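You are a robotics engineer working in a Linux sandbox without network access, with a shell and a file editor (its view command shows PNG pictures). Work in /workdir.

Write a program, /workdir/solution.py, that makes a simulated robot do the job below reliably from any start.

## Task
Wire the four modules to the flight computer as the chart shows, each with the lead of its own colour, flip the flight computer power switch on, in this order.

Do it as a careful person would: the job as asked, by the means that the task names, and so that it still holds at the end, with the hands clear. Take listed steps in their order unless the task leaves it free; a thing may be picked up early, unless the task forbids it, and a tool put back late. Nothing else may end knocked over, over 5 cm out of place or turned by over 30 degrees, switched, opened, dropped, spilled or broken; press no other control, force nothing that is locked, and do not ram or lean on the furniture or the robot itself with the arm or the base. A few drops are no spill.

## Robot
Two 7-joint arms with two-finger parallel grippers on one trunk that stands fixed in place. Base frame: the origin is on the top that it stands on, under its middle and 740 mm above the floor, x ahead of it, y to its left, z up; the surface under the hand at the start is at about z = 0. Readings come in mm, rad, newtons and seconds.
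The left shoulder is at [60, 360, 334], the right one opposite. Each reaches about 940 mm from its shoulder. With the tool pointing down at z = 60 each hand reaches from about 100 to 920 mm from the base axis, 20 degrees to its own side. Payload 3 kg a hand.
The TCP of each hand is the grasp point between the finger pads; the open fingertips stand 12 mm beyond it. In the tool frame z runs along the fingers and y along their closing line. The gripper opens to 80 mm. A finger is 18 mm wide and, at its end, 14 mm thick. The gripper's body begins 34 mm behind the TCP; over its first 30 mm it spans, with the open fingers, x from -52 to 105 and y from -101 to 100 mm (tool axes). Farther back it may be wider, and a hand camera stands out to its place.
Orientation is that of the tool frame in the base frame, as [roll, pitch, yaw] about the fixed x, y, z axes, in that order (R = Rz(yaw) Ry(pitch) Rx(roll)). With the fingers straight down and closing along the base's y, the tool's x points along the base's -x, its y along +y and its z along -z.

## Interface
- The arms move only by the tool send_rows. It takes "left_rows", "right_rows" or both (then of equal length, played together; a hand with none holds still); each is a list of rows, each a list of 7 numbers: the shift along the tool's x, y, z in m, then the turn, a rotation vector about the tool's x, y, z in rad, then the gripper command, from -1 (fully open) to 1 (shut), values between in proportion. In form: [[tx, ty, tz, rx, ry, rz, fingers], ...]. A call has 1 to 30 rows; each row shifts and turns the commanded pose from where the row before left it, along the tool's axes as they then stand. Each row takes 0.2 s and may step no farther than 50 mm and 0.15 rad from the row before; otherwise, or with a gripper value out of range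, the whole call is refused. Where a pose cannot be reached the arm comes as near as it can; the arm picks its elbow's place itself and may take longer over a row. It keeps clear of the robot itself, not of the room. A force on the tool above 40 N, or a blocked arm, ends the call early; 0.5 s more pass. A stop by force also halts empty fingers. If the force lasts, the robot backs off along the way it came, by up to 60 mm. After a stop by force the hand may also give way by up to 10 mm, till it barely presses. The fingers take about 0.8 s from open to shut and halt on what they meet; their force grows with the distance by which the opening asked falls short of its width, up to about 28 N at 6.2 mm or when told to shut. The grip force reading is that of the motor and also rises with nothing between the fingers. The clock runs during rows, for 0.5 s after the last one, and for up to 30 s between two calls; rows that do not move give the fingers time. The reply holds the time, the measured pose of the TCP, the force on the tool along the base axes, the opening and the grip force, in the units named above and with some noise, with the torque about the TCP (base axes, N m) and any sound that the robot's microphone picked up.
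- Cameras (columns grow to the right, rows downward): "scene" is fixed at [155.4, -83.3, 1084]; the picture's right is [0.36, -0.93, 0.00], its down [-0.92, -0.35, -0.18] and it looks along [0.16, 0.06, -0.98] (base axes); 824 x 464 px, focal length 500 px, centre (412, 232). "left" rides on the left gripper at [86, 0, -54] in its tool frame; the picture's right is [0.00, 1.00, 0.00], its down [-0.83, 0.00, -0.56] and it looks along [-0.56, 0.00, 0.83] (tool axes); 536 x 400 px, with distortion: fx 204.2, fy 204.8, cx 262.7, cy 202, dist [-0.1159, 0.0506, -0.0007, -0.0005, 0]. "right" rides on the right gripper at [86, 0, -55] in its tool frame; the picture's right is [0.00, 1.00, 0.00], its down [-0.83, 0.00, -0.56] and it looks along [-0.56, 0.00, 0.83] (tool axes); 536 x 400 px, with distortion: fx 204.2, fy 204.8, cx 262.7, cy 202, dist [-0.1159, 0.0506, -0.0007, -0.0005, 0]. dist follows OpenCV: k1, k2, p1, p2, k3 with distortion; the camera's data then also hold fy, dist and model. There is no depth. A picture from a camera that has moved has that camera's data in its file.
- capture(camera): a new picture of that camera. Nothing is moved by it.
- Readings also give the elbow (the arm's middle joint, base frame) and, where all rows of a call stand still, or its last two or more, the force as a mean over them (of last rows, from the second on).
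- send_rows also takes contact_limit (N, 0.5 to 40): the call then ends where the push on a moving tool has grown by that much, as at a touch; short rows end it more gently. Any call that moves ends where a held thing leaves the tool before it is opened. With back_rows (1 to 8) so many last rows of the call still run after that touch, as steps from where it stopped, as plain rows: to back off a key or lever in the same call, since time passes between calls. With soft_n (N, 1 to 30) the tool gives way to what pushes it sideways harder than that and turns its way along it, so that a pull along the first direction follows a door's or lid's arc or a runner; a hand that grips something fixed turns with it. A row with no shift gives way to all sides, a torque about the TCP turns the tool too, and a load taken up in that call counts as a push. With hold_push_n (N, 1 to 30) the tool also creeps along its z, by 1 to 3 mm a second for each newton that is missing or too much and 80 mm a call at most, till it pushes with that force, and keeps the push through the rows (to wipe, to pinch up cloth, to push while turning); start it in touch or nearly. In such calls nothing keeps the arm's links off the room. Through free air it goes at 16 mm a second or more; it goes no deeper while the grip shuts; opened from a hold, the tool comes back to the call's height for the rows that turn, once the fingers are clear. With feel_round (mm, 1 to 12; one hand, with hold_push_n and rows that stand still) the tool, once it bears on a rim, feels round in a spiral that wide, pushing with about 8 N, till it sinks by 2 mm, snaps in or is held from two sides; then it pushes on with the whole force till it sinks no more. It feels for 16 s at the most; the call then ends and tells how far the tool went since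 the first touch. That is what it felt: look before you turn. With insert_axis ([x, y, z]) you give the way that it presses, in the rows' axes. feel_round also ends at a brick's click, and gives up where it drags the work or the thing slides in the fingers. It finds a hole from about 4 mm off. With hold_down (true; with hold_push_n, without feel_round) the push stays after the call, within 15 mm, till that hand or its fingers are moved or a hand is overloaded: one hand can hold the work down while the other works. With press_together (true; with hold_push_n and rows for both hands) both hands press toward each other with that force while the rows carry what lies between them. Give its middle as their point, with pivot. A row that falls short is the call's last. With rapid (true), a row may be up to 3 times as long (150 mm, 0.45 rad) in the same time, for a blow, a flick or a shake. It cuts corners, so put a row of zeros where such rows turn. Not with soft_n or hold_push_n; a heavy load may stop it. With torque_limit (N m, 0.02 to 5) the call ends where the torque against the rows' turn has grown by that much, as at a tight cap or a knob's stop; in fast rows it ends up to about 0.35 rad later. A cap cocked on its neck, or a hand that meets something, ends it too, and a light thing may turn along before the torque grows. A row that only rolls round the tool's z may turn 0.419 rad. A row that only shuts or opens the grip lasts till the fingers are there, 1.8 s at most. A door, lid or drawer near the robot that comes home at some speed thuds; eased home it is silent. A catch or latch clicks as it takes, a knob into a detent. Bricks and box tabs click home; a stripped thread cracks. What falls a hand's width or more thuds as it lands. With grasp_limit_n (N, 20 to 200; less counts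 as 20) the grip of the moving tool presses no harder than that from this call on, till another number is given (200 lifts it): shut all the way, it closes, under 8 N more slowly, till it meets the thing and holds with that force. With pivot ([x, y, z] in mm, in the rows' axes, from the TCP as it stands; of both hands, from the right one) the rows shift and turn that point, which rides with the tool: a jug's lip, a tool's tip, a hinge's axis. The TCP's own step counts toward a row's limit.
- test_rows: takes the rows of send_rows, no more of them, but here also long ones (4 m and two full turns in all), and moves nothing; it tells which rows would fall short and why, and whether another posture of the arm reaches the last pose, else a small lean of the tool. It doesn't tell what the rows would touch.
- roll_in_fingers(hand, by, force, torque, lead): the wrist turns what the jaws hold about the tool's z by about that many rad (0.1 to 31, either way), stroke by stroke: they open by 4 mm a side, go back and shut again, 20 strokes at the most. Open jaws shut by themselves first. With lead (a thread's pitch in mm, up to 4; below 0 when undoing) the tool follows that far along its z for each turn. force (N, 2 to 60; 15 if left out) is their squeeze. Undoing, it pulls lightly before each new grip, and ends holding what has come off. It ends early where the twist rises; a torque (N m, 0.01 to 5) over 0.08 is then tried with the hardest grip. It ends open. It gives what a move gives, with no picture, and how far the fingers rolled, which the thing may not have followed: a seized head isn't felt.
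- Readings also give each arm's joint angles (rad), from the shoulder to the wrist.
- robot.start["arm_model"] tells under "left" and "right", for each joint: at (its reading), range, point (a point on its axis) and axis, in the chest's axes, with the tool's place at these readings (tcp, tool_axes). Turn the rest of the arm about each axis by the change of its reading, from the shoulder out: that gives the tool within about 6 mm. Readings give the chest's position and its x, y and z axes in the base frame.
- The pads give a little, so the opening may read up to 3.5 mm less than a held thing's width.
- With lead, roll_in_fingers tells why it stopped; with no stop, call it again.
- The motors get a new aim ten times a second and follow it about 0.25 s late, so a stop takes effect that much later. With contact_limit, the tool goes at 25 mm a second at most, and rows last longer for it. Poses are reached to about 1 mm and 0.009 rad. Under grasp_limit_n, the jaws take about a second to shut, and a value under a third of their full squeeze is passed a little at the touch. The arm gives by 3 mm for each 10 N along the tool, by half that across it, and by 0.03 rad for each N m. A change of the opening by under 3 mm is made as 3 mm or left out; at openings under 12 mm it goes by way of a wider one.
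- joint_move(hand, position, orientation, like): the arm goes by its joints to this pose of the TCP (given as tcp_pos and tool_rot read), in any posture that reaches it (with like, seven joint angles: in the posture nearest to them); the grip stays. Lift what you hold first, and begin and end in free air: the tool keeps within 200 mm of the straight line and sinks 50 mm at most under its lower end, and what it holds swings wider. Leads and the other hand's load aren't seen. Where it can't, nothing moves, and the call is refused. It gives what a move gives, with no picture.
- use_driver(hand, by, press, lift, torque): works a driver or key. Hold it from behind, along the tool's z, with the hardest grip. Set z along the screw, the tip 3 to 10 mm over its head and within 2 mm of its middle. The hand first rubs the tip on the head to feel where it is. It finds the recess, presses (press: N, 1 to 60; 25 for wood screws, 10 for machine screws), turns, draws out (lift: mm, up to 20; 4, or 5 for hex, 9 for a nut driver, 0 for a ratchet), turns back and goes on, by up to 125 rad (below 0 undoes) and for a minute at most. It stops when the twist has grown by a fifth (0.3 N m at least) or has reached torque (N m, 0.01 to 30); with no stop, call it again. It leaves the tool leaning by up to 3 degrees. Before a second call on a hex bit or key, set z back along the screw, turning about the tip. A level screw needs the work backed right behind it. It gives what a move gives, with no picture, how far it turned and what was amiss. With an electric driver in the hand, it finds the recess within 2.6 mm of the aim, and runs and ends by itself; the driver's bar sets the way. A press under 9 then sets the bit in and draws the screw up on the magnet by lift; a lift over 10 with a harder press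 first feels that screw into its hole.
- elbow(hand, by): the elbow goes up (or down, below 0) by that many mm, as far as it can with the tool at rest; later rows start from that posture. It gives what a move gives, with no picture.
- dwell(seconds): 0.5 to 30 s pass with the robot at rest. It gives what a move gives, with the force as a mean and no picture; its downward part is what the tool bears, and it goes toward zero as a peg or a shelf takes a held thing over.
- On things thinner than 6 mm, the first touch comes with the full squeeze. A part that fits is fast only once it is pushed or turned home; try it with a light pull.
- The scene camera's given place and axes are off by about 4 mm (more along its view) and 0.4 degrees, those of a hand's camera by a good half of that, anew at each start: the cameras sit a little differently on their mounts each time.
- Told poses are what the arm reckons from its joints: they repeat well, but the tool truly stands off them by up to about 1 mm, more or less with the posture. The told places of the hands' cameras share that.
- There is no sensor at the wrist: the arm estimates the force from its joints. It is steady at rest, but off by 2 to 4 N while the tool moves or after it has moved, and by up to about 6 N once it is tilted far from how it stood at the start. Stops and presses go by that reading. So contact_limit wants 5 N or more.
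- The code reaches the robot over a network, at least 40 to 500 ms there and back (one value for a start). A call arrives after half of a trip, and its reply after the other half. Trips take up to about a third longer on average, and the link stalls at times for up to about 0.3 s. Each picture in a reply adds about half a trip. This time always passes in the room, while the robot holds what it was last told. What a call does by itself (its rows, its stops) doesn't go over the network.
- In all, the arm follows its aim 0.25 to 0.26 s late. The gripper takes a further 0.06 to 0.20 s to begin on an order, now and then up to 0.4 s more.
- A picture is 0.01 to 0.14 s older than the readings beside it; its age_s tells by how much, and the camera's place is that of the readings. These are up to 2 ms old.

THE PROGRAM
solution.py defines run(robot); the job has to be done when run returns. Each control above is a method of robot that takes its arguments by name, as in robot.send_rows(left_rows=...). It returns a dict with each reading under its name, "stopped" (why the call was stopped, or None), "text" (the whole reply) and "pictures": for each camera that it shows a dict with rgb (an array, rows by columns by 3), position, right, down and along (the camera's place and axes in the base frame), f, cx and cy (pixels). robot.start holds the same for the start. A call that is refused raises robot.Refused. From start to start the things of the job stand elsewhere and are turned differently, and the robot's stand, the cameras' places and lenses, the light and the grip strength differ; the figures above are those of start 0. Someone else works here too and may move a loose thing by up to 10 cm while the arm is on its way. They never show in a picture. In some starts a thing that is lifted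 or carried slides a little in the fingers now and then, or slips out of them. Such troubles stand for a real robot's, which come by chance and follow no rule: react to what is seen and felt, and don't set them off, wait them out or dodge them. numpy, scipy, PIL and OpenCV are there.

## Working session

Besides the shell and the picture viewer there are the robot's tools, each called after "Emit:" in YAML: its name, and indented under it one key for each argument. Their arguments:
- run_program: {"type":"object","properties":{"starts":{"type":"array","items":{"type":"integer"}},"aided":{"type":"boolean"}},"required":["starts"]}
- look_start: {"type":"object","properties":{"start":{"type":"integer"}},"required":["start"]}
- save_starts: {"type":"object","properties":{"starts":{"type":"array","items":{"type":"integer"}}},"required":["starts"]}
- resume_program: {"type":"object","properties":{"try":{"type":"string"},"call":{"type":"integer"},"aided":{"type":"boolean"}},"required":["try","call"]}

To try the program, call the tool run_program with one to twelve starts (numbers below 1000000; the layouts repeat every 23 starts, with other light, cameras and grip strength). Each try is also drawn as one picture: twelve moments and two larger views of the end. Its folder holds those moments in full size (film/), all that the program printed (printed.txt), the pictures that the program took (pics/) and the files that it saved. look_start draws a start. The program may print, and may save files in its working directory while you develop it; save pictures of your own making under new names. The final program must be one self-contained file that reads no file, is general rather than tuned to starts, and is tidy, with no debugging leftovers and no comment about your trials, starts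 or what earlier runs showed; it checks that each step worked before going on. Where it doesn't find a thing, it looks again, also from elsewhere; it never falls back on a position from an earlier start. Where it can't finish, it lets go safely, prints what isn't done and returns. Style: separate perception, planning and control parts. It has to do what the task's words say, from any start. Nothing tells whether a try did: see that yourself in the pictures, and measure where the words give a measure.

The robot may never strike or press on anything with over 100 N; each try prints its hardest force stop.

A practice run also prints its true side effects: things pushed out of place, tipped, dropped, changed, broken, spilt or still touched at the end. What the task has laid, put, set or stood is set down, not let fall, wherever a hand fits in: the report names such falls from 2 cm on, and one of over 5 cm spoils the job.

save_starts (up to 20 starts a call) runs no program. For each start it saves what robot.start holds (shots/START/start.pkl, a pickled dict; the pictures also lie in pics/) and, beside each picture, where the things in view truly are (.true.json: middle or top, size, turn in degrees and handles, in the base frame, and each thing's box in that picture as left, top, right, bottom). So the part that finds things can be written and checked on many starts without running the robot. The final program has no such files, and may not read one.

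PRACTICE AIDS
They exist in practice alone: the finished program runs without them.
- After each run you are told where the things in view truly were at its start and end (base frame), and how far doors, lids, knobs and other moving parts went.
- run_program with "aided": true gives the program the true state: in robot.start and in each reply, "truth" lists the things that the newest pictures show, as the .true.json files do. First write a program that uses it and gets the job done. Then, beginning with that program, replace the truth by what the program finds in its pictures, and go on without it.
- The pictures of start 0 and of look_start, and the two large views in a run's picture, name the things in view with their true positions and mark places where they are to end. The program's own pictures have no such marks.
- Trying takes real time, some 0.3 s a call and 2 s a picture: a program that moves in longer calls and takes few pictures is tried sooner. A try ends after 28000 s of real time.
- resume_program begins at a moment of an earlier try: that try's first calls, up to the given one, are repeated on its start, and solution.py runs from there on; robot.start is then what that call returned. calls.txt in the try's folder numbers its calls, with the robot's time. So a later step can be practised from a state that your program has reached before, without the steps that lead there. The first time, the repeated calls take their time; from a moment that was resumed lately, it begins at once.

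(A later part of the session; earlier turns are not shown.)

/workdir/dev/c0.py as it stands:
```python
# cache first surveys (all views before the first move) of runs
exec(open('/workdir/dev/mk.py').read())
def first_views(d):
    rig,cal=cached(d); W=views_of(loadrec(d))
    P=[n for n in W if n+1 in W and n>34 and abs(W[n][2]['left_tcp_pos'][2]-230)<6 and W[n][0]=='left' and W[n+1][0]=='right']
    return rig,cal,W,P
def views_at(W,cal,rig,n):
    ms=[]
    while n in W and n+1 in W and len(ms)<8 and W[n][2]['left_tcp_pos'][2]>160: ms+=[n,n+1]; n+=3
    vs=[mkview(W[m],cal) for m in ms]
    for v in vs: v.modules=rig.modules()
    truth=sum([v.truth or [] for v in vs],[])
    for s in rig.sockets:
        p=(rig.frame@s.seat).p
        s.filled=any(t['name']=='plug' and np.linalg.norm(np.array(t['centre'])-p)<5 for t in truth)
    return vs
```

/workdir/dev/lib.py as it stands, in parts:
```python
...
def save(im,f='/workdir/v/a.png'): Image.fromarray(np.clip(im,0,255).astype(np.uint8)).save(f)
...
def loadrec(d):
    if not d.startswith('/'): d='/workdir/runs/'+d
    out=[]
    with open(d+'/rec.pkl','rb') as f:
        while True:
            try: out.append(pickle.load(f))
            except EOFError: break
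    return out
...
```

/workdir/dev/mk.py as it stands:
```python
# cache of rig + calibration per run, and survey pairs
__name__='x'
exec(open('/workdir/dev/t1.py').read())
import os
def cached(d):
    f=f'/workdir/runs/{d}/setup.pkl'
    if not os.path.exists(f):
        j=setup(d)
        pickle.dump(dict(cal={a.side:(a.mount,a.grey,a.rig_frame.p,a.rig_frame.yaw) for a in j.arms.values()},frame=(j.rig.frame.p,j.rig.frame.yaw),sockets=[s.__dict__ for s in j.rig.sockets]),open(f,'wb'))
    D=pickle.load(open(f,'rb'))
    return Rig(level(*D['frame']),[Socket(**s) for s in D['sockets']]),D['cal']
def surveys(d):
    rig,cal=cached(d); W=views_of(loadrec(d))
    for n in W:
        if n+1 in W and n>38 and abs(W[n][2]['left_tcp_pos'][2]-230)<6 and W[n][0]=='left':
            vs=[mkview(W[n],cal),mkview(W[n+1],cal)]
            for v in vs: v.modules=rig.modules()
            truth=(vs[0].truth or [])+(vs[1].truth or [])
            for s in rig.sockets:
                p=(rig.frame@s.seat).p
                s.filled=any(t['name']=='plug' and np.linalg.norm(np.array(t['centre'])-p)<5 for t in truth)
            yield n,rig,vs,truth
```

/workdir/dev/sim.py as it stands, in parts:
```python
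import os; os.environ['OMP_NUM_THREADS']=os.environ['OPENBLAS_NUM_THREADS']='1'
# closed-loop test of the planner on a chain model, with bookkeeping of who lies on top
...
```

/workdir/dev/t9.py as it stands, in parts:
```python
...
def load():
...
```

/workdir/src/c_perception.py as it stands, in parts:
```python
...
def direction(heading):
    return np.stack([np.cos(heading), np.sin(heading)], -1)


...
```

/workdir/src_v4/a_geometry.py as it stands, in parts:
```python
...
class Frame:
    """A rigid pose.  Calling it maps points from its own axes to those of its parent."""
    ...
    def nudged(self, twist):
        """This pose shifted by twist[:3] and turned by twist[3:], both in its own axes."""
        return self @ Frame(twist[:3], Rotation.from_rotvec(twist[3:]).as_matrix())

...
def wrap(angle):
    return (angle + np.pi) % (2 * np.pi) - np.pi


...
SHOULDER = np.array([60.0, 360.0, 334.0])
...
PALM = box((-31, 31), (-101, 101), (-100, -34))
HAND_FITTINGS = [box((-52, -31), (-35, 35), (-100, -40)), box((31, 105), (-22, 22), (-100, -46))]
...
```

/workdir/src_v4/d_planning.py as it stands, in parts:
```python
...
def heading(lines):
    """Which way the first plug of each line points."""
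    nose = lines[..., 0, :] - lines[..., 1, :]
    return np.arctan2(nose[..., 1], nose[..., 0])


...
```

View /workdir/v/a.png

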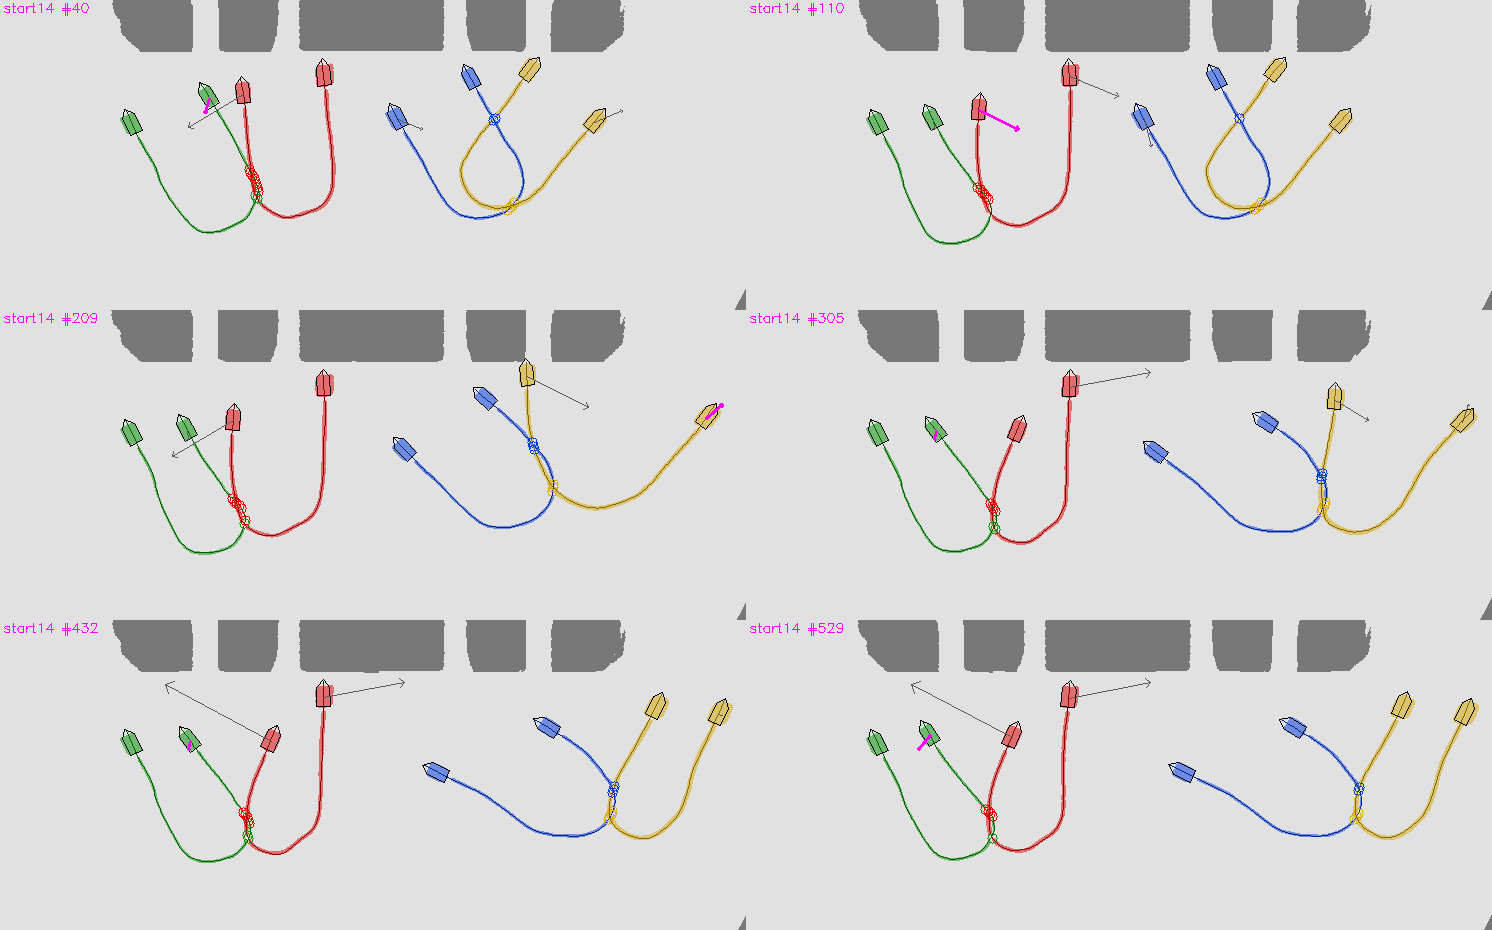

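```bash
cd /workdir && cat dev/r0.py; echo ------; cat dev/r3.py; echo -----; cat dev/lib.py; echo ----; cat dev/c2.py | head -50
```

```text
# before/after traces of recorded moves, with the hand's path while shut
exec(open('/workdir/dev/c0.py').read())
import re
out=[]
for d in sorted(glob.glob('/workdir/runs/01[89]_*')):
    d=d.split('/')[-1]
    try: rig,cal,W,P=first_views(d)
    except BaseException as e: print(d,'skip',e); continue
    rec=loadrec(d); log=open(f'/workdir/runs/{d}/log.txt').read().splitlines()
    moves=[(int(l.split()[0][1:]),l.split()[2],l.split()[3],'drag' in l) for l in log if ' MOVE ' in l]
    cache={}
    def leads(n):
        if n not in cache:
            vs=views_at(W,cal,rig,n); T=TableMap(vs,rig.solids(),(30,565),(-650,650))
            cache[n]={c:(T.lead(c,rig.seats(c)),len(rig.seats(c))) for c in COLOURS}
        return cache[n]
    for n,c,side,drag in moves:
        a=[p for p in P if p<n]; b=[p for p in P if p>n]
        if not a or not b: continue
        a,b=a[-1],b[0]; path=[]
        for k in range(n,b):
            name,kw,r=rec[k]
            if name!='send_rows' or side+'_rows' not in kw or 'refused' in r: continue
            rows=np.array(kw[side+'_rows'])
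            if rows[-1,6]<0.99: continue
            end=Frame(r[side+'_tcp_pos'],Rotation.from_euler('xyz',r[side+'_tool_rot']).as_matrix())
            if path and not r['stopped']:
                f=path[-1]
                for row in rows[:-1]: f=f.nudged(np.r_[row[:3]*1000,row[3:6]]); path.append(f)
            path.append(end)
        if len(path)<3: continue
        A,B=leads(a),leads(b)
        pk=lambda l: None if l is None else dict(line=l.line,whole=l.whole,plugs=[p is not None for p in l.plugs])
        out.append(dict(d=d,n=n,c=c,drag=drag,path=np.array([[*f.p,f.yaw] for f in path]),A={k:(pk(v[0]),v[1]) for k,v in A.items()},B={k:(pk(v[0]),v[1]) for k,v in B.items()},y0=rig.frame.p[1]))
    print(d,len(out),flush=True)
pickle.dump(out,open('/workdir/dev/moves.pkl','wb'))
------
exec(open('/workdir/dev/r1.py').read())
def predict(knots, held, shifts, turns, anchored=False, ST=600., PLUG=4., STEPS=10, ITS=3):
    start = knots @ (1, 1j) * np.ones((len(shifts), 1))
    count = start.shape[1]
    follows = np.tril(np.ones((count, count - 1)), -1)
    bends = np.diff(np.eye(count + 1)[2:], axis=0)
    springs = ST * bends.T @ bends
    friction = np.r_[PLUG, np.ones(count - 2), PLUG]
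    fixed = [held, held + 1] + anchored * [-2, -1]
    state, points, links = np.zeros((len(start), count + 1)), start, np.diff(start)
    for share in np.linspace(0, 1, STEPS + 1)[1:]:
        aims = points.copy()
        aims[:, held] = start[:, held] + share * shifts @ (1, 1j)
        aims[:, held + 1] = aims[:, held] + np.diff(start)[:, held] * np.exp(1j * share * turns)
        for _ in range(ITS):
            weights = friction / (np.abs(points - aims) + 3)
            weights[:, fixed] = 100
            slopes = np.concatenate([np.broadcast_to((1, 1j), (*start.shape, 2)), 1j * links[:, None] * follows], -1)
            weighted = slopes.conj().swapaxes(1, 2) * weights[:, None]
            forces = (weighted @ (points - aims)[..., None]).real + springs @ state[..., None]
            state -= np.linalg.solve((weighted @ slopes).real + springs, forces)[..., 0]
            links = np.diff(start) * np.exp(1j * state[:, 2:])
            points = start[:, :1] + state[:, :2] @ ((1,), (1j,)) + links @ follows.T
    return np.stack([points.real, points.imag], -1)
def one(c,**kw):
    return predict(c['a'],0,(c['H'][-1,:2]-c['H'][0,:2])[None],c['H'][-1:,2],**kw)[0]
drags=[]
for m in M:
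    (A,sa),(B,sb)=m['A'][m['c']],m['B'][m['c']]
    if not m['drag'] or A is None or B is None or sa!=sb or not(A['whole'] and B['whole']): continue
    P=m['path']; a,b=resample(A['line'][2:-2],N+1),resample(B['line'][2:-2],N+1)
    if sa: a,b=a[::-1],b[::-1]
    elif np.linalg.norm(a-b,axis=1).mean()>np.linalg.norm(a-b[::-1],axis=1).mean(): b=b[::-1]
    k=min(np.linalg.norm((a[1:]+a[:-1])/2-P[0,:2],axis=1).argmin(),N-1)
    if not sa and k>N//2: a,b,k=a[::-1],b[::-1],N-1-k
    drags.append(dict(a=a,b=b,k=k,sh=P[-1,:2]-P[0,:2],turn=wrap(P[-1,3]-P[0,3]),sa=sa,name=f"{m['d'][2:]}#{m['n']}",m=m,H=P))
dr=lambda c,**kw:predict(c['a'],c['k'],c['sh'][None],np.array([c['turn']]),bool(c['sa']),**kw)[0]
if 'r3' in sys.argv[0]:
    S=lambda e:f'{e.mean():.1f}/{np.median(e):.1f}/{np.percentile(e,90):.0f}'
    print(len(drags),'still',S(np.array([np.linalg.norm(c['a'][0]-c['b'][0]) for c in drags])))
    for STEPS,ITS in ((10,3),(8,4),(16,2)):
      for ST in (600,1500,4000,10000):
        print(STEPS,ITS,ST,*[S(errs(lambda c:one(c,ST=ST,PLUG=p,STEPS=STEPS,ITS=ITS),lambda c:c['cr']==0))+' '+S(np.array([np.linalg.norm(dr(c,ST=ST,PLUG=p,STEPS=STEPS,ITS=ITS)[0]-c['b'][0]) for c in drags])) for p in (2,5,12)],sep=' | ')
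    t=time.time(); predict(cases[0]['a'],0,np.random.randn(250,2)*100,np.zeros(250)); print(time.time()-t)
-----
import sys,pickle,glob,numpy as np,cv2
from PIL import Image
np.set_printoptions(precision=2,suppress=True,linewidth=170)
VERB=[False]
def note(*a):
    if VERB[0]: print('   ',*a)
for f in sorted(glob.glob('/workdir/src/[a-w]_*.py')): exec(compile(open(f).read(),f,'exec'))
def save(im,f='/workdir/v/a.png'): Image.fromarray(np.clip(im,0,255).astype(np.uint8)).save(f)
def mapimg(T,leads={},s=1):
    im=np.where(T.source[...,None]>=0,200+10*(T.source[...,None]%4),90)*np.ones(3)
    C={'red':(230,0,0),'yellow':(220,170,0),'green':(0,150,0),'blue':(0,60,230)}
    for c,m in T.masks.items(): im[m]=C[c]
    im=np.ascontiguousarray(im.astype(np.uint8))
    for c,l in leads.items():
        if l is None: continue
        cv2.polylines(im,[T.cells(l.cable).round().astype(np.int32)],False,(0,0,0),1)
        for p in l.plugs:
            if p:
                cv2.polylines(im,[T.cells(p.pose(np.array([[-14,-10,0],[-14,10,0],[14,10,0],[26,0,0],[14,-10,0]]))).round().astype(np.int32)],True,(255,0,255) if p.on_side else (0,0,0),1)
    return im[::-1,::-1]
def grid(ims,cols):
    h=max(i.shape[0] for i in ims);w=max(i.shape[1] for i in ims)
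    W=np.zeros((h*((len(ims)+cols-1)//cols),w*cols,3),np.uint8)
    for k,i in enumerate(ims): W[k//cols*h:k//cols*h+i.shape[0],k%cols*w:k%cols*w+i.shape[1]]=i
    return W
def loadrec(d):
    if not d.startswith('/'): d='/workdir/runs/'+d
    out=[]
    with open(d+'/rec.pkl','rb') as f:
        while True:
            try: out.append(pickle.load(f))
            except EOFError: break
    return out
def unpack(r):
    r=dict(r)
    if r.get('pictures'): r['pictures']={c:{**p,'rgb':cv2.imdecode(p['rgb'],1)} for c,p in r['pictures'].items()}
    return r
def views_of(rec):
    """call number -> (side, View, truth)"""
    last=rec[0][2]; out={}
    for n,(name,kw,r) in enumerate(rec):
        if 'left_tcp_pos' in r: last=r
        if name=='capture' and kw['camera']!='scene':
            s=kw['camera']; out[n]=(s,r,last)
    return out
def mkview(item,cal=None):
    s,r,last=item
    v=View(unpack(r)['pictures'][s],Frame(last[s+'_tcp_pos'],Rotation.from_euler('xyz',last[s+'_tool_rot']).as_matrix()),last[s+'_grip_width'])
    v.side=s; v.truth=r.get('truth')
    return v.adjust(*cal[s][:2]) if cal else v
class Stop(BaseException): pass
class Replay:
    class Refused(Exception): pass
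    def __init__(s,d,upto=10**9): s.rec=loadrec(d); s.n=0; s.start=s.rec[0][2]; s.upto=upto
    def __getattr__(s,name):
        def call(**kw):
            s.n+=1
            if s.n>=len(s.rec) or s.n>s.upto or s.rec[s.n][0]!=name: raise Stop((s.n,name))
            if 'refused' in s.rec[s.n][2]: raise s.Refused()
            return unpack(s.rec[s.n][2])
        return call
def lab(im,t):
    im=np.ascontiguousarray(np.clip(im,0,255).astype(np.uint8)); cv2.putText(im,str(t),(3,12),0,0.45,(255,0,255)); return im
----
exec(open('/workdir/dev/c0.py').read())
COL={'red':(230,0,0),'yellow':(220,170,0),'green':(0,150,0),'blue':(0,60,230)}
def draw(T,L,rig):
    im=np.where(T.source[...,None]>=0,225,120)*np.ones(3)
    for c,m in T.masks.items(): im[m]=0.5*np.array(COL[c])+110
    im=np.ascontiguousarray(im.astype(np.uint8))
    for c,l in L.items():
        if l is None: continue
        cv2.polylines(im,[T.cells(l.line).round().astype(np.int32)],False,tuple(0.6*np.array(COL[c])),1)
        for p in l.plugs:
            if p: cv2.polylines(im,[T.cells(p.pose(np.array([[-14,-10,0],[-14,10,0],[14,10,0],[26,0,0],[14,-10,0]]))).round().astype(np.int32)],True,(255,0,255) if p.on_side else (0,0,0),1)
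        for o,m in L.items():
            if o!=c and m:
                for q in l.cable[l.lies_under(m)]: cv2.circle(im,tuple(T.cells(q).round().astype(int).tolist()),5,COL[o],1)
    return im
def crop(im,T,rig,half=470):
    j=int((rig.frame.p[1]+650)/1.5); return im[20:330,max(j-int(half/1.5),0):j+int(half/1.5)][::-1,::-1]
if len(sys.argv)>1 and 'c2' in sys.argv[0]:
    ims=[]
    for it in sys.argv[1:]:
        d,ns=it.split(':'); rig,cal,W,P=first_views(d)
        for k in map(int,ns.split(',')):
            n=P[k] if k<30 else max(p for p in P if p<=k)
            vs=views_at(W,cal,rig,n); T=TableMap(vs,rig.solids(),(30,565),(-650,650)); t=time.time()
            L={c:T.lead(c,rig.seats(c)) for c in COLOURS}
            ims.append(lab(crop(draw(T,L,rig),T,rig),f'{d[4:]} #{n} %.1fs '%(time.time()-t)+' '.join(f"{c[0]}{len(l.cable)*5}{'' if l.whole else '!'}" if l else c[0]+'-' for c,l in L.items())))
    save(grid(ims,3))
```

```bash
cd /workdir && cat dev/r1.py | head -40; cat dev/c0.py; sed -i "s#'/workdir/runs/01\[89\]_\*'#'/workdir/runs/02[01]_*'#; s#/workdir/dev/moves.pkl#/workdir/dev/moves2.pkl#" dev/r0.py && (OMP_NUM_THREADS=1 python3 dev/r0.py > /tmp/r0.log 2>&1 &)
```

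```text
exec(open('/workdir/dev/lib.py').read())
import time
M=pickle.load(open('/workdir/dev/moves.pkl','rb'))
def resample(line,n):
    s=np.r_[0,np.cumsum(np.linalg.norm(np.diff(line,axis=0),axis=1))]; t=np.linspace(0,s[-1],n)
    return np.c_[np.interp(t,s,line[:,0]),np.interp(t,s,line[:,1])]
N=20
def rod(nodes,path,fric,B,its=3,eps=1.0,rest=1.0):
    d=np.diff(nodes,axis=0); L=np.linalg.norm(d,axis=1).mean(); th=np.unwrap(np.arctan2(d[:,1],d[:,0]))
    n=len(th); D=np.diff(np.eye(n),axis=0); D[0]*=3; D[-1]*=3; K=B/L**2*D.T@D; idx=np.maximum.outer(np.arange(n),np.arange(n))
    th0=th[0]; cur=nodes[1:]; R=rest*th.copy()
    for j,(x,y,turn) in enumerate(path):
        old=cur; p=np.array([x,y]); th[0]=th0+turn
        for it in range(its):
            cur=p+L*np.cumsum(direction(th),0); slip=cur-old
            w=fric/(np.linalg.norm(slip,axis=1)+eps)
            tail=np.cumsum(w[::-1])[::-1]; pull=np.cumsum((w[:,None]*slip)[::-1],0)[::-1]
            nn=direction(th+np.pi/2)
            H=L*L*(nn@nn.T)*tail[idx]+K; g=L*(nn*pull).sum(1)+K@(th-R)
            th[1:]-=np.linalg.solve(H[1:,1:],g[1:])
        cur=p+L*np.cumsum(direction(th),0)
    return np.r_[p[None],cur]
def chain(nodes,path):
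    nodes=nodes.copy(); L=np.linalg.norm(np.diff(nodes,axis=0),axis=1).mean()
    for x,y,_ in path:
        nodes[0]=x,y
        for i in range(1,len(nodes)):
            v=nodes[i]-nodes[i-1]; nodes[i]=nodes[i-1]+L*v/np.linalg.norm(v)
    return nodes
cases=[]
for m in M:
    (A,sa),(B,sb)=m['A'][m['c']],m['B'][m['c']]
    if m['drag'] or A is None or B is None or sa>0 or not(A['whole'] and B['whole']): continue
    P=m['path']; a,b=A['line'][2:-2],B['line'][2:-2]
    if np.linalg.norm(a[-1]-P[0,:2])<np.linalg.norm(a[0]-P[0,:2]): a=a[::-1]
    if np.linalg.norm(b[-1]-P[-1,:2])<np.linalg.norm(b[0]-P[-1,:2]): b=b[::-1]
    if np.linalg.norm(b[0]-P[-1,:2])>45: continue
    cr=sum(int(crossings(a[None],o[0]['line'])[0]) for c,o in m['A'].items() if c!=m['c'] and o[0])
    a,b=resample(a,N+1),resample(b,N+1)
    off=a[0]-P[0,:2]; turn=np.unwrap(P[:,3])-P[0,3]
# cache first surveys (all views before the first move) of runs
exec(open('/workdir/dev/mk.py').read())
def first_views(d):
    rig,cal=cached(d); W=views_of(loadrec(d))
    P=[n for n in W if n+1 in W and n>34 and abs(W[n][2]['left_tcp_pos'][2]-230)<6 and W[n][0]=='left' and W[n+1][0]=='right']
    return rig,cal,W,P
def views_at(W,cal,rig,n):
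    ms=[]
    while n in W and n+1 in W and len(ms)<8 and W[n][2]['left_tcp_pos'][2]>160: ms+=[n,n+1]; n+=3
    vs=[mkview(W[m],cal) for m in ms]
    for v in vs: v.modules=rig.modules()
    truth=sum([v.truth or [] for v in vs],[])
    for s in rig.sockets:
        p=(rig.frame@s.seat).p
        s.filled=any(t['name']=='plug' and np.linalg.norm(np.array(t['centre'])-p)<5 for t in truth)
    return vs
```

```bash
cd /workdir && cat dev/kin.py | head -60; python3 - <<'E'
exec(open('/workdir/dev/lib.py').read())
import collections
for d in ['021_start21']:
    rec=loadrec(d)
    for n in (679,680,720,748):
        name,kw,r=rec[n]; print(n,name,r['text'][:700] if name=='test_rows' else [l for l in r['text'].split('\n') if 'reach' in l or 'tcp' in l or 'joint' in l]); print()
E
```

```text
import pickle,numpy as np
from scipy.spatial.transform import Rotation as Rot
from scipy.optimize import least_squares
st=pickle.load(open('/workdir/shots/3/start.pkl','rb'))
def tool(yaw=0.0, lean=0.0):
    return Rot.from_euler('z', yaw).as_matrix() @ Rot.from_euler('y', -lean).as_matrix() @ np.diag([-1.0, 1.0, -1.0])
def fk(side,q):
    m=st['arm_model'][side]; R=np.eye(3); t=np.array(st['chest position'],float); pts=[]
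    for a,p,q0,qi in zip(m['axis'],m['point'],m['at'],q):
        a=np.array(a)/np.linalg.norm(a); p=np.array(p); pts.append(R@p+t)
        Ri=Rot.from_rotvec(a*(qi-q0)).as_matrix(); t=t+R@(p-Ri@p); R=R@Ri
    return R@m['tcp']+t, R@np.array(m['tool_axes']).T, pts
def ik(side,p,R,q3=0.2,q0=None):
    def res(q):
        a,B,_=fk(side,q)
        return np.r_[(a-p)/200,Rot.from_matrix(B@R.T).as_rotvec(),0.01*(q[2]-q3),0.003*q[4]]
    rg=np.array(st['arm_model'][side]['range'])
    s=least_squares(res,q0 if q0 is not None else [0.3,0.3,q3,2.3,0,0.6,0.3],bounds=(rg[:,0],rg[:,1]))
    return s.x,np.abs(s.fun[:6]).max()
if __name__=='__main__':
    np.set_printoptions(precision=2,suppress=True,linewidth=150)
    for lean in (0,0.2,0.35):
        for x in (250,435):
            for y in (450,310,200,100,0,-100,-200,-300,-400,-450):
                q,e=ik('left',np.array([x,y,30.]),tool(0,lean)); print(lean,x,y,q,round(e,3))
679 send_rows ['left_tcp_pos: [340.0, 559.4, 300.1]', 'left_joint angles: [0.093, -0.775, -0.677, 2.714, -0.51, 1.131, -0.195]', 'right_tcp_pos: [290.2, 42.2, 71.5]', 'right_joint angles: [-1.005, -0.607, 2.149, 2.384, 0.853, 0.705, -0.569]', "right joints allow a turn about the tool's z of: [1.745, -3.491]"]

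680 send_rows ['left_tcp_pos: [340.0, 559.5, 300.2]', 'left_joint angles: [0.093, -0.775, -0.677, 2.714, -0.51, 1.131, -0.195]', 'right_tcp_pos: [286.7, 44.4, 76.1]', 'right_joint angles: [-0.993, -0.592, 2.138, 2.386, 0.843, 0.712, -0.569]', "right joints allow a turn about the tool's z of: [1.745, -3.491]"]

720 test_rows right hand would fall short: row 3, 4, 5, 6, 7 (row 3: joint 4 at its end (1 is at the shoulder); short by 53.0 mm and 0.035 rad; another posture of the arm reaches the last pose)

748 send_rows ['left_tcp_pos: [233.5, -247.7, 72.4]', 'left_joint angles: [1.127, 0.672, 0.178, 1.792, -0.147, 0.798, 0.141]', "left hand out of reach, approached as far as the arm can: row 1 (row 1: the arm would meet the robot's body; short by 3.0 mm and 0.0 rad)", 'right_tcp_pos: [339.6, -559.6, 299.8]', 'right_joint angles: [-1.033, -0.656, 0.405, 2.728, 0.276, 1.052, -0.846]', "left joints allow a turn about the tool's z of: [2.618, 0.0]"]
```

```bash
cd /workdir && cat > dev/q1.py <<'E'
exec(open('/workdir/dev/lib.py').read())
import re,collections
out=[]
for d in sorted(glob.glob('/workdir/runs/019_*')+glob.glob('/workdir/runs/02*')):
    rec=loadrec(d); last=rec[0][2]
    for n,(name,kw,r) in enumerate(rec):
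        if name in('test_rows','send_rows') and len([k for k in kw if k.endswith('_rows')])==1 and 'text' in r:
            side=[k for k in kw if k.endswith('_rows')][0][:-5]; f=Frame(last[side+'_tcp_pos'],Rotation.from_euler('xyz',last[side+'_tool_rot']).as_matrix()); P=[]
            for row in np.array(kw[side+'_rows']): f=f.nudged(np.r_[row[:3]*1000,row[3:6]]); P.append(f)
            m=re.search(r'\(row (\d+): ([^;]*);? ?(short by [\d.]+ mm and [\d.]+ rad)?',r['text'])
            if name=='test_rows' or m: out.append(dict(d=d[-11:],n=n,name=name,side=side,P=[(p.p,p.R) for p in P],row=int(m[1])-1 if m else None,why=m[2] if m else None,by=m[3] if m else None))
        if 'left_tcp_pos' in r: last=r
pickle.dump(out,open('/tmp/q1.pkl','wb'))
E
python3 dev/q1.py; cat > dev/q2.py <<'E'
exec(open('/workdir/dev/lib.py').read())
import collections
Q=pickle.load(open('/tmp/q1.pkl','rb'))
print(collections.Counter((q['name'],q['why']) for q in Q))
seen=set()
for q in Q:
    if q['why']:
        s=1 if q['side']=='left' else -1; f=Frame(*q['P'][q['row']]); g=Frame(*q['P'][max(q['row']-1,0)])
        key=(s,tuple((f.p/25).round()),q['why'])
        if key in seen: continue
        seen.add(key)
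        w=f((0,0,-207))-SHOULDER*(1,s,1); reach=np.hypot(np.hypot(*w[:2])-88,w[2]); lean=np.arcsin(f.R[:2,2]@direction(f.yaw))
        print(q['d'][-7:].replace('start',''),q['n'],q['name'][0],q['row'],(f.p*(1,s,1)).round().astype(int),'yaw %d lean %.2f reach %d'%(s*np.degrees(f.yaw),lean,reach),q['why'][:34].replace('the arm would meet the ',''),(q['by'] or '')[9:].replace(' and','').replace(' rad',''))
E
python3 dev/q2.py | cut -c1-400 | head -90
```

```text
Counter({('test_rows', None): 456, ('test_rows', "the arm would meet the robot's body"): 128, ('test_rows', 'joint 4 at its end (1 is at the shoulder)'): 65, ('test_rows', 'the arm would meet the other arm'): 54, ('test_rows', 'the arm is stretched'): 30, ('send_rows', "the arm would meet the robot's body"): 6, ('send_rows', 'joint 5, 6 at its end (1 is at the shoulder)'): 3, ('send_rows', 'joint 
_9 363 t 4 [ 189 -312   34] yaw 30 lean -0.00 reach 603 robot's bod 58.0 mm 0.593
_9 364 t 4 [ 204 -338   34] yaw 35 lean -0.00 reach 631 robot's bod 81.0 mm 0.663
_9 391 t 4 [ 188 -313   34] yaw 27 lean 0.00 reach 604 robot's bod 56.0 mm 0.559
10 156 s 2 [ 213 -246   58] yaw 5 lean -0.05 reach 541 robot's bod 3.0 mm 0.052
10 170 t 2 [ 231 -238   17] yaw 27 lean 0.00 reach 545 robot's bod 39.0 mm 0.07
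10 297 s 2 [375 309  75] yaw 0 lean 0.03 reach 231 joint 4 at its end (1 is at the sh 0.0 mm 0.105
10 352 s 3 [430 191  75] yaw 0 lean -0.10 reach 342 joint 5, 6 at its end (1 is at the 2.0 mm 0.07
10 353 s 1 [430 191 117] yaw 0 lean -0.00 reach 319 joint 5, 6 at its end (1 is at the 23.0 mm 0.017
10 355 s 0 [406 282 142] yaw 0 lean 0.02 reach 263 joint 5, 6 at its end (1 is at the 11.0 mm 0.017
10 394 t 1 [ 205 -255   75] yaw 31 lean -0.10 reach 540 robot's bod 28.0 mm 0.017
10 395 t 1 [ 192 -263   75] yaw 34 lean -0.10 reach 544 robot's bod 45.0 mm 0.017
10 396 t 1 [ 180 -272   75] yaw 37 lean -0.10 reach 549 robot's bod 59.0 mm 0.017
10 398 t 1 [ 159 -293   75] yaw 57 lean -0.10 reach 559 other arm 113.0 mm 0.052
10 400 t 1 [ 145 -320   75] yaw 61 lean -0.10 reach 582 other arm 146.0 mm 0.052
14 612 t 4 [ 159 -195   34] yaw 50 lean 0.00 reach 484 robot's bod 23.0 mm 0.14
14 746 t 4 [ 150 -264   32] yaw 52 lean 0.00 reach 550 robot's bod 85.0 mm 0.489
14 747 t 4 [ 185 -297   32] yaw 54 lean 0.00 reach 588 robot's bod 74.0 mm 0.419
14 750 t 4 [ 148 -306   32] yaw 95 lean 0.00 reach 591 other arm 95.0 mm 0.576
14 751 t 1 [ 235 -245   73] yaw 71 lean -0.10 reach 528 other arm 13.0 mm 0.0
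14 752 t 2 [ 231 -274   73] yaw -86 lean -0.10 reach 592 other arm 12.0 mm 0.0
14 753 t 1 [ 232 -259   73] yaw 81 lean -0.10 reach 539 robot's bod 81.0 mm 0.035
15 167 t 5 [ 182 -250   58] yaw 0 lean -0.00 reach 538 robot's bod 41.0 mm 0.367
15 169 t 5 [ 185 -250   58] yaw 0 lean -0.28 reach 553 other arm 15.0 mm 0.14
16 93 t 5 [ 231 -276   58] yaw 0 lean -0.00 reach 574 robot's bod 11.0 mm 0.052
16 198 t 1 [ 242 -273   75] yaw 31 lean -0.10 reach 567 robot's bod 4.0 mm 0.0
16 200 t 5 [ 209 -276   58] yaw 0 lean -0.28 reach 585 robot's bod 26.0 mm 0.401
16 228 t 2 [ 242 -272   17] yaw 31 lean -0.00 reach 580 robot's bod 58.0 mm 0.105
19 46 t 4 [ 141 -230   34] yaw 6 lean -0.00 reach 515 robot's bod 18.0 mm 0.017
19 47 t 4 [ 136 -305   34] yaw 21 lean -0.00 reach 588 robot's bod 118.0 mm 0.122
19 48 t 4 [ 135 -226   34] yaw 6 lean -0.00 reach 511 robot's bod 23.0 mm 0.017
19 49 t 4 [ 148 -295   34] yaw 11 lean -0.00 reach 580 robot's bod 101.0 mm 0.105
19 53 t 4 [ 141 -358   34] yaw -37 lean 0.00 reach 640 robot's bod 89.0 mm 0.0
19 178 t 1 [ 280 -296   75] yaw 55 lean -0.10 reach 593 other arm 51.0 mm 0.035
19 180 t 1 [ 271 -324   75] yaw 68 lean -0.10 reach 614 other arm 122.0 mm 0.07
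19 181 t 1 [ 265 -338   75] yaw 63 lean -0.10 reach 626 other arm 125.0 mm 0.07
19 182 t 5 [ 206 -250   58] yaw 0 lean -0.00 reach 543 robot's bod 24.0 mm 0.489
19 205 t 3 [ 295 -236   58] yaw 76 lean -0.00 reach 557 other arm 6.0 mm 0.0
19 256 t 2 [ 200 -185   19] yaw 46 lean 0.28 reach 520 robot's bod 12.0 mm 0.087
19 283 t 1 [ 211 -256   75] yaw 40 lean -0.10 reach 539 robot's bod 19.0 mm 0.017
19 461 t 1 [ 193 -276   75] yaw 42 lean -0.10 reach 554 other arm 67.0 mm 0.035
19 462 t 1 [ 182 -287   75] yaw 49 lean -0.10 reach 560 other arm 106.0 mm 0.035
19 463 t 1 [ 173 -299   75] yaw 53 lean -0.10 reach 568 other arm 126.0 mm 0.052
19 465 t 1 [ 158 -325   75] yaw 65 lean -0.10 reach 588 other arm 172.0 mm 0.07
19 466 t 1 [ 152 -338   75] yaw 69 lean -0.10 reach 600 other arm 197.0 mm 0.07
19 468 t 1 [ 141 -366   75] yaw 65 lean -0.10 reach 627 other arm 222.0 mm 0.087
20 46 t 5 [ 254 -325   58] yaw 0 lean 0.28 reach 614 robot's bod 40.0 mm 0.087
20 47 t 5 [ 207 -325   58] yaw 0 lean -0.00 reach 616 robot's bod 60.0 mm 0.07
20 90 t 5 [ 182 -300   58] yaw 0 lean -0.00 reach 587 robot's bod 49.0 mm 0.07
20 139 t 1 [ 235 -320   75] yaw 39 lean -0.10 reach 607 robot's bod 7.0 mm 0.0
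20 392 t 5 [ 207 -275   58] yaw 0 lean -0.00 reach 568 robot's bod 46.0 mm 0.122
20 417 t 5 [ 207 -300   58] yaw 0 lean -0.00 reach 592 robot's bod 51.0 mm 0.157
20 498 t 2 [ 259 -314   17] yaw -69 lean -0.00 reach 624 robot's bod 54.0 mm 0.087
21 143 t 5 [ 179 -325   58] yaw 0 lean 0.28 reach 604 robot's bod 97.0 mm 0.349
21 708 t 4 [ 174 -224   34] yaw -14 lean -0.00 reach 515 robot's bod 97.0 mm 0.768
21 711 t 2 [ 230 -249   13] yaw -68 lean 0.00 reach 556 robot's bod 52.0 mm 0.087
21 712 t 1 [ 258 -302   75] yaw -66 lean -0.10 reach 625 other arm 10.0 mm 0.0
21 713 t 1 [ 262 -316   75] yaw -75 lean -0.10 reach 640 other arm 51.0 mm 0.017
21 716 t 1 [ 400 -387  160] yaw -93 lean -0.00 reach 733 the arm is stretched 16.0 mm 0.017
21 717 t 2 [270 390  75] yaw 93 lean -0.10 reach 137 robot's bod 53.0 mm 0.035
21 720 t 2 [270 387  75] yaw 93 lean -0.10 reach 137 joint 4 at its end (1 is at the sh 53.0 mm 0.035
21 721 t 1 [ 400 -389  160] yaw -93 lean -0.00 reach 735 the arm is stretched 18.0 mm 0.035
21 724 t 2 [270 393  75] yaw 93 lean -0.10 reach 138 joint 4 at its end (1 is at the sh 50.0 mm 0.017
21 727 t 1 [268 346  75] yaw 84 lean -0.10 reach 133 joint 4 at its end (1 is at the sh 58.0 mm 0.035
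21 728 t 1 [266 331  75] yaw 77 lean -0.10 reach 133 joint 4 at its end (1 is at the sh 58.0 mm 0.035
21 729 t 1 [258 302  75] yaw 66 lean -0.10 reach 132 joint 4 at its end (1 is at the sh 58.0 mm 0.035
21 730 t 1 [262 316  75] yaw 75 lean -0.10 reach 131 joint 4 at its end (1 is at the sh 60.0 mm 0.035
21 732 t 1 [243 276  75] yaw 61 lean -0.10 reach 127 joint 4 at its end (1 is at the sh 64.0 mm 0.035
21 734 t 1 [237 262  75] yaw 64 lean -0.10 reach 125 joint 4 at its end (1 is at the sh 67.0 mm 0.035
21 744 t 1 [ 236 -263   75] yaw -65 lean -0.10 reach 582 robot's bod 7.0 mm 0.0
21 802 t 4 [ 145 -252   34] yaw -17 lean -0.00 reach 538 robot's bod 116.0 mm 0.768
21 819 t 1 [267 341  75] yaw 83 lean -0.10 reach 132 robot's bod 62.0 mm 0.035
21 820 t 1 [265 327  75] yaw 78 lean -0.10 reach 132 robot's bod 61.0 mm 0.035
21 1002 t 4 [ 298 -141   34] yaw 108 lean 0.00 reach 475 robot's bod 47.0 mm 0.384
22 144 t 5 [ 181 -250   58] yaw 0 lean -0.00 reach 538 robot's bod 58.0 mm 0.663
22 145 t 2 [ 286 -269   19] yaw 68 lean 0.28 reach 634 other arm 29.0 mm 0.192
22 176 t 5 [ 182 -225   58] yaw 0 lean -0.00 reach 514 robot's bod 54.0 mm 0.576
22 177 t 2 [ 286 -269   19] yaw 67 lean 0.28 reach 634 robot's bod 26.0 mm 0.175
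22 203 t 2 [ 213 -211   14] yaw 52 lean 0.29 reach 554 robot's bod 45.0 mm 0.314
22 232 t 2 [ 210 -214   17] yaw 41 lean -0.00 reach 517 robot's bod 45.0 mm 0.087
22 355 t 2 [ 212 -211   17] yaw 44 lean -0.00 reach 514 robot's bod 13.0 mm 0.017
22 519 t 1 [ 188 -235   75] yaw 53 lean -0.10 reach 510 robot's bod 27.0 mm 0.017
22 520 t 1 [ 180 -248   75] yaw 65 lean -0.10 reach 517 other arm 56.0 mm 0.017
22 522 t 1 [ 169 -276   75] yaw 66 lean -0.10 reach 542 other arm 94.0 mm 0.035
22 523 t 1 [ 163 -290   75] yaw 66 lean -0.10 reach 555 other arm 109.0 mm 0.052
22 574 t 1 [ 400 -115  160] yaw 121 lean -0.00 reach 497 robot's bod 70.0 mm 0.227
22 575 t 1 [ 400 -101  160] yaw 121 lean -0.00 reach 486 robot's bod 64.0 mm 0.209
_7 92 t 5 [ 232 -300   58] yaw 0 lean -0.00 reach 597 robot's bod 19.0 mm 0.07
_7 111 s 2 [ 237 -298   75] yaw 0 lean -0.10 reach 601 robot's bod 0.0 mm 0.087
_7 220 t 5 [ 182 -275   58] yaw 0 lean -0.00 reach 562 robot's bod 57.0 mm 0.367
```

```bash
cd /workdir && cat > dev/q3.py <<'E'
exec(open('/workdir/dev/lib.py').read())
Q=pickle.load(open('/tmp/q1.pkl','rb'))
ok=[];bad=[]
for q in Q:
    s=1 if q['side']=='left' else -1
    for k,p in enumerate(q['P']):
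        if q['row'] is None or k<q['row']: ok.append((s,Frame(*p),q))
        elif k==q['row'] and ('meet' in q['why']): bad.append((s,Frame(*p),q))
def feat(s,f,pts): return np.linalg.norm(f(pts)[:,:2]-(60,-360*s),axis=1).min()
sets={'tcp':np.zeros((1,3)),'hand':np.concatenate([PALM]+HAND_FITTINGS),'cam':np.array([[105,0,-60],[0,100,-60],[0,-100,-60.]]),'cam2':np.array([[130,0,-60],[0,100,-60],[0,-100,-60.],[0,0,-207]]),'cam3':np.array([[80,0,-60],[0,70,-60],[0,-70,-60.],[0,0,-207]])}
far=[b for b in bad if b[0]*b[1].p[1]<0]
for n,pts in sets.items():
    a=np.array([feat(s,f,pts) for s,f,q in ok]); b=np.array([feat(s,f,pts) for s,f,q in far])
    print(n,np.sort(a)[:12].round(),np.percentile(b,[10,50,75,90,95,100]).round(),min(((a<t).sum()+(b>=t).sum(),t) for t in range(50,300,2)))
im=np.full((500,1100,3),255,np.uint8)
px=lambda p,s:(int((100-p[1]*s)*2),int((400-p[0])*1.6))
for L,c in ((ok,(0,160,0)),(far,(230,0,0))):
  for s,f,q in L:
    if f.p[2]<100:
        cv2.arrowedLine(im,px(f((8,0,0)),s),px(f((-8,0,0)),s),c if 'other' not in (q['why'] or '') or L is ok else (0,0,230),1,tipLength=.4)
for y in range(0,-451,-50): cv2.putText(im,str(y),(px((0,y),1)[0],495),0,0.4,(0,0,0))
for x in range(100,400,50): cv2.putText(im,str(x),(0,px((x,0),1)[1]),0,0.4,(0,0,0))
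save(im)
E
python3 dev/q3.py; cat /tmp/r0.log
```

```text
tcp [182. 182. 183. 183. 183. 183. 183. 183. 183. 183. 183. 183.] [124. 187. 206. 209. 224. 429.] (np.int64(107), 180)
hand [91. 92. 94. 94. 95. 96. 97. 97. 97. 97. 97. 97.] [ 34.  86. 102. 109. 126. 326.] (np.int64(78), 90)
cam [103. 103. 103. 104. 105. 105. 105. 105. 105. 105. 105. 106.] [ 55.  98. 108. 117. 151. 329.] (np.int64(70), 104)
cam2 [81. 83. 83. 84. 84. 85. 86. 86. 87. 87. 87. 89.] [ 53.  84. 107. 111. 150. 329.] (np.int64(95), 84)
cam3 [126. 128. 128. 128. 128. 128. 128. 129. 129. 129. 129. 129.] [ 61. 118. 135. 140. 170. 359.] (np.int64(72), 128)
020_start12 0
020_start13 0
020_start18 0
```

View /workdir/v/a.png

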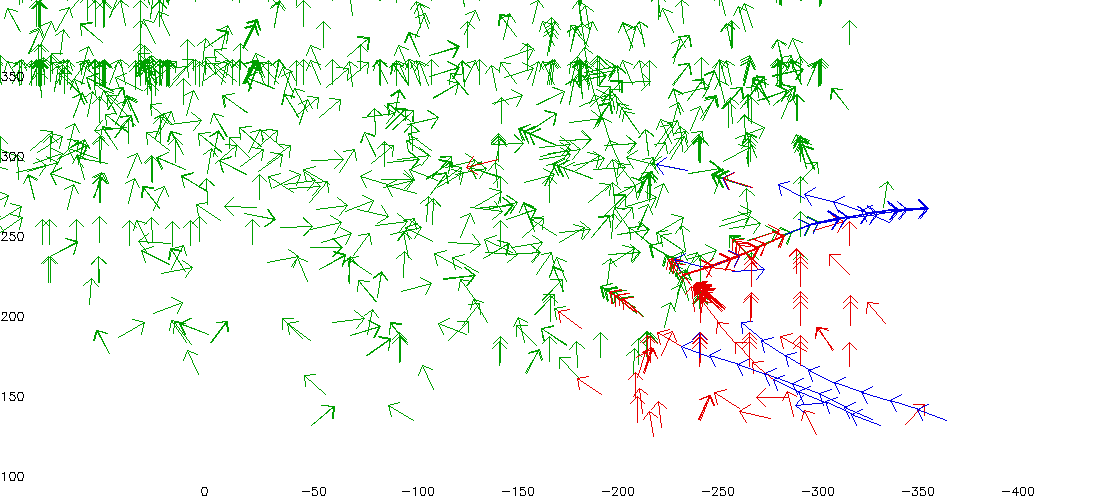

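```bash
cd /workdir && sed -n 40,70p dev/r1.py; sleep 240; cat /tmp/r0.log
```

```text
    off=a[0]-P[0,:2]; turn=np.unwrap(P[:,3])-P[0,3]
    H=P[:,:2]+np.c_[np.cos(turn)*off[0]-np.sin(turn)*off[1],np.sin(turn)*off[0]+np.cos(turn)*off[1]]
    s=np.r_[0,np.cumsum(np.linalg.norm(np.diff(H,axis=0),axis=1)+30*abs(np.diff(turn))+1e-6)]
    cases.append(dict(a=a,b=b,H=np.c_[H,turn],s=s,cr=cr,name=f"{m['d'][2:]}#{m['n']}",m=m,sb=sb))
def steps(c,step):
    t=np.linspace(0,c['s'][-1],int(c['s'][-1]/step)+2)[1:]
    return np.stack([np.interp(t,c['s'],c['H'][:,k]) for k in range(3)],1)
def fr(plug,air):
    f=np.ones(N); f[-1]=plug; f[:air]=0.05; return f
def errs(f,sel=lambda c:True): return np.array([np.linalg.norm(f(c)-c['b'],axis=1).mean() for c in cases if sel(c)])
if 'r1' in sys.argv[0]:
    print(len(cases),sum(c['cr']==0 for c in cases))
    S=lambda e:f'mean {e.mean():.1f} med {np.median(e):.1f} p90 {np.percentile(e,90):.1f}'
    sel=lambda c:c['cr']==0
    print('still',S(errs(lambda c:c['a'],sel))); print('chain',S(errs(lambda c:chain(c['a'],steps(c,5)),sel)))
    for rest in (0.5,0.75,1.0):
      for B in (1e5,3e5,1e6,3e6):
        print(rest,B,*[S(errs(lambda c:rod(c['a'],steps(c,15),fr(plug,2),B,rest=rest),sel)) for plug in (2,6,15)],sep=' | ')
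020_start12 0
020_start13 0
020_start18 0
020_start9 0
021_start10 16
021_start14 48
021_start15 71
021_start16 87
021_start17 skip (20, 'send_rows')
021_start19 108
021_start20 136
021_start21 172
021_start22 193
```

```bash
cd /workdir && sleep 45; cat /tmp/r0.log | tail -3; sed -i "s#^M=pickle.load(open('/workdir/dev/moves.pkl','rb'))#M=pickle.load(open('/workdir/dev/moves.pkl','rb'))+pickle.load(open('/workdir/dev/moves2.pkl','rb'))#" dev/r1.py
cat > dev/r4.py <<'E'
import os; os.environ['OMP_NUM_THREADS']=os.environ['OPENBLAS_NUM_THREADS']='1'
exec(open('/workdir/dev/r1.py').read())
def predict(knots, held, shifts, turns, anchored=False, ST=4000., PLUG=8., REL=0, HW=100, EPS=3, SPR=0):
    start = knots @ (1, 1j) * np.ones((len(shifts), 1))
    count = start.shape[1]
    follows, bends = np.tril(np.ones((count, count - 1)), -1), np.diff(np.eye(count + 1)[2:], axis=0)
    springs, friction = ST * bends.T @ bends, np.r_[PLUG, np.ones(count - 2), PLUG]
    state, points, links = np.zeros((len(start), count + 1)), start, np.diff(start)
    for k,share in enumerate(np.r_[np.linspace(0.1, 1, 10),[1]*REL]):
        aims = points.copy()
        if k<10:
            aims[:, held] = start[:, held] + share * shifts @ (1, 1j)
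            if HW: aims[:, held + 1] = aims[:, held] + np.diff(start)[:, held] * np.exp(1j * share * turns)
        for _ in range(3):
            weights = friction / (np.abs(points - aims) + EPS)
            if k<10:
                weights[:, [held] + [-2, -1] * anchored] = 100
                if HW: weights[:,held+1]=HW
            slopes = np.concatenate([np.broadcast_to((1, 1j), (*start.shape, 2)), 1j * links[:, None] * follows], -1)
            weighted = slopes.conj().swapaxes(1, 2) * weights[:, None]
            forces = (weighted @ (points - aims)[..., None]).real + springs @ state[..., None]
            state -= np.linalg.solve((weighted @ slopes).real + springs, forces)[..., 0]
            links = np.diff(start) * np.exp(1j * state[:, 2:])
            points = start[:, :1] + state[:, :1] + 1j * state[:, 1:2] + links @ follows.T
    return np.stack([points.real, points.imag], -1)
C=[c for c in cases if c['sb']==0]
def ev(C,**kw):
    P=[predict(c['a'],0,(c['H'][-1,:2]-c['H'][0,:2])[None],c['H'][-1:,2],**kw)[0] for c in C]
    e=np.array([np.linalg.norm(p-c['b'],axis=1).mean() for p,c in zip(P,C)]); h=np.degrees([abs(wrap(heading(p)-heading(c['b']))) for p,c in zip(P,C)]); q=np.array([np.linalg.norm(p[0]-c['b'][0]) for p,c in zip(P,C)])
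    return f'line {e.mean():.1f}/{np.median(e):.1f} head {h.mean():.0f}/{np.median(h):.0f} plug {q.mean():.1f}/{np.median(q):.1f}'
if 'r4' in sys.argv[0]:
  print(len(C))
  for kw in (dict(),dict(HW=0),dict(HW=0,ST=10000),dict(HW=0,ST=1500),dict(REL=1),dict(REL=3),dict(REL=1,ST=10000),dict(REL=3,ST=10000),dict(REL=1,ST=10000,PLUG=15),dict(REL=1,ST=25000,PLUG=15),dict(HW=0.1),dict(HW=0.3),dict(HW=0.3,ST=10000),dict(HW=1,ST=10000),dict(HW=0.3,ST=10000,PLUG=15)):
    print(kw,ev(C,**kw),'| free:',ev([c for c in C if c['cr']==0],**kw))
E
python3 dev/r4.py
```

```text
021_start4 207
021_start6 223
021_start7 246
118
{} line 17.0/14.1 head 21/22 plug 6.7/2.3 | free: line 18.6/15.4 head 20/18 plug 8.6/2.0
{'HW': 0} line 26.8/17.5 head 23/18 plug 6.6/2.0 | free: line 34.0/23.6 head 25/26 plug 8.5/1.8
{'HW': 0, 'ST': 10000} line 24.9/16.0 head 19/15 plug 6.6/2.0 | free: line 31.8/22.3 head 22/21 plug 8.5/1.8
{'HW': 0, 'ST': 1500} line 29.8/19.1 head 28/23 plug 6.7/2.0 | free: line 37.5/24.4 head 31/33 plug 8.5/1.8
{'REL': 1} line 16.4/13.1 head 9/7 plug 8.0/4.2 | free: line 18.4/14.4 head 11/10 plug 10.1/3.9
{'REL': 3} line 16.9/13.4 head 11/9 plug 9.0/5.7 | free: line 19.3/15.0 head 13/11 plug 11.2/5.7
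{'REL': 1, 'ST': 10000} line 23.1/20.5 head 9/8 plug 8.8/4.6 | free: line 24.6/21.1 head 9/8 plug 10.3/3.9
{'REL': 3, 'ST': 10000} line 23.8/20.4 head 10/8 plug 10.6/7.6 | free: line 25.7/22.6 head 11/9 plug 12.2/8.8
{'REL': 1, 'ST': 10000, 'PLUG': 15} line 20.0/16.6 head 10/8 plug 7.4/3.3 | free: line 20.3/17.8 head 11/9 plug 9.0/2.7
{'REL': 1, 'ST': 25000, 'PLUG': 15} line 31.4/26.5 head 10/8 plug 8.2/4.5 | free: line 33.2/27.6 head 9/8 plug 9.5/3.7
{'HW': 0.1} line 26.2/16.8 head 22/17 plug 6.7/2.0 | free: line 33.3/22.7 head 24/24 plug 8.5/1.8
{'HW': 0.3} line 25.4/15.8 head 20/15 plug 6.7/2.0 | free: line 32.4/21.6 head 22/22 plug 8.5/1.8
{'HW': 0.3, 'ST': 10000} line 24.0/15.5 head 18/14 plug 6.6/2.0 | free: line 30.7/21.6 head 20/21 plug 8.5/1.8
{'HW': 1, 'ST': 10000} line 22.4/14.8 head 15/11 plug 6.7/2.1 | free: line 28.6/20.2 head 17/18 plug 8.5/1.9
{'HW': 0.3, 'ST': 10000, 'PLUG': 15} line 24.0/15.3 head 18/14 plug 6.6/2.0 | free: line 31.6/20.4 head 21/21 plug 8.5/1.8
```

```bash
cd /workdir && python3 - <<'E'
import sys; sys.argv=['x']
exec(open('/workdir/dev/r4.py').read())
for ST in (2000,3000,4000,6000):
    print(ST,*[ev(C,REL=1,ST=ST,PLUG=p) for p in (6,12,20)],sep=' | ')
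# how far does the plug end from where it was put, against how far it was moved
r=np.array([[np.linalg.norm(c['H'][-1,:2]-c['H'][0,:2]),np.linalg.norm(c['b'][0]-c['H'][-1,:2])] for c in C]); print(r[r[:,1]>12].round().tolist())
E
```

```text
2000 | line 16.7/11.8 head 10/9 plug 8.3/4.4 | line 16.9/11.6 head 10/9 plug 6.9/3.1 | line 17.3/11.5 head 10/9 plug 6.6/2.6
3000 | line 16.2/12.5 head 10/8 plug 8.6/4.6 | line 16.1/12.3 head 10/8 plug 7.0/3.1 | line 16.4/12.9 head 10/9 plug 6.6/2.6
4000 | line 16.7/13.8 head 9/7 plug 8.9/5.1 | line 16.2/12.9 head 10/8 plug 7.2/3.2 | line 16.3/12.8 head 10/8 plug 6.7/2.6
6000 | line 19.0/16.0 head 9/7 plug 9.3/4.8 | line 17.3/14.6 head 9/8 plug 7.4/3.5 | line 16.9/14.3 head 10/8 plug 6.8/2.8
[[185.0, 14.0], [77.0, 33.0], [20.0, 18.0], [30.0, 29.0], [549.0, 40.0], [24.0, 15.0], [16.0, 15.0], [84.0, 36.0], [113.0, 35.0], [66.0, 27.0], [38.0, 31.0], [92.0, 24.0], [47.0, 31.0], [107.0, 37.0], [36.0, 31.0], [32.0, 35.0], [34.0, 30.0], [45.0, 15.0], [133.0, 14.0], [79.0, 25.0], [28.0, 23.0]]
```

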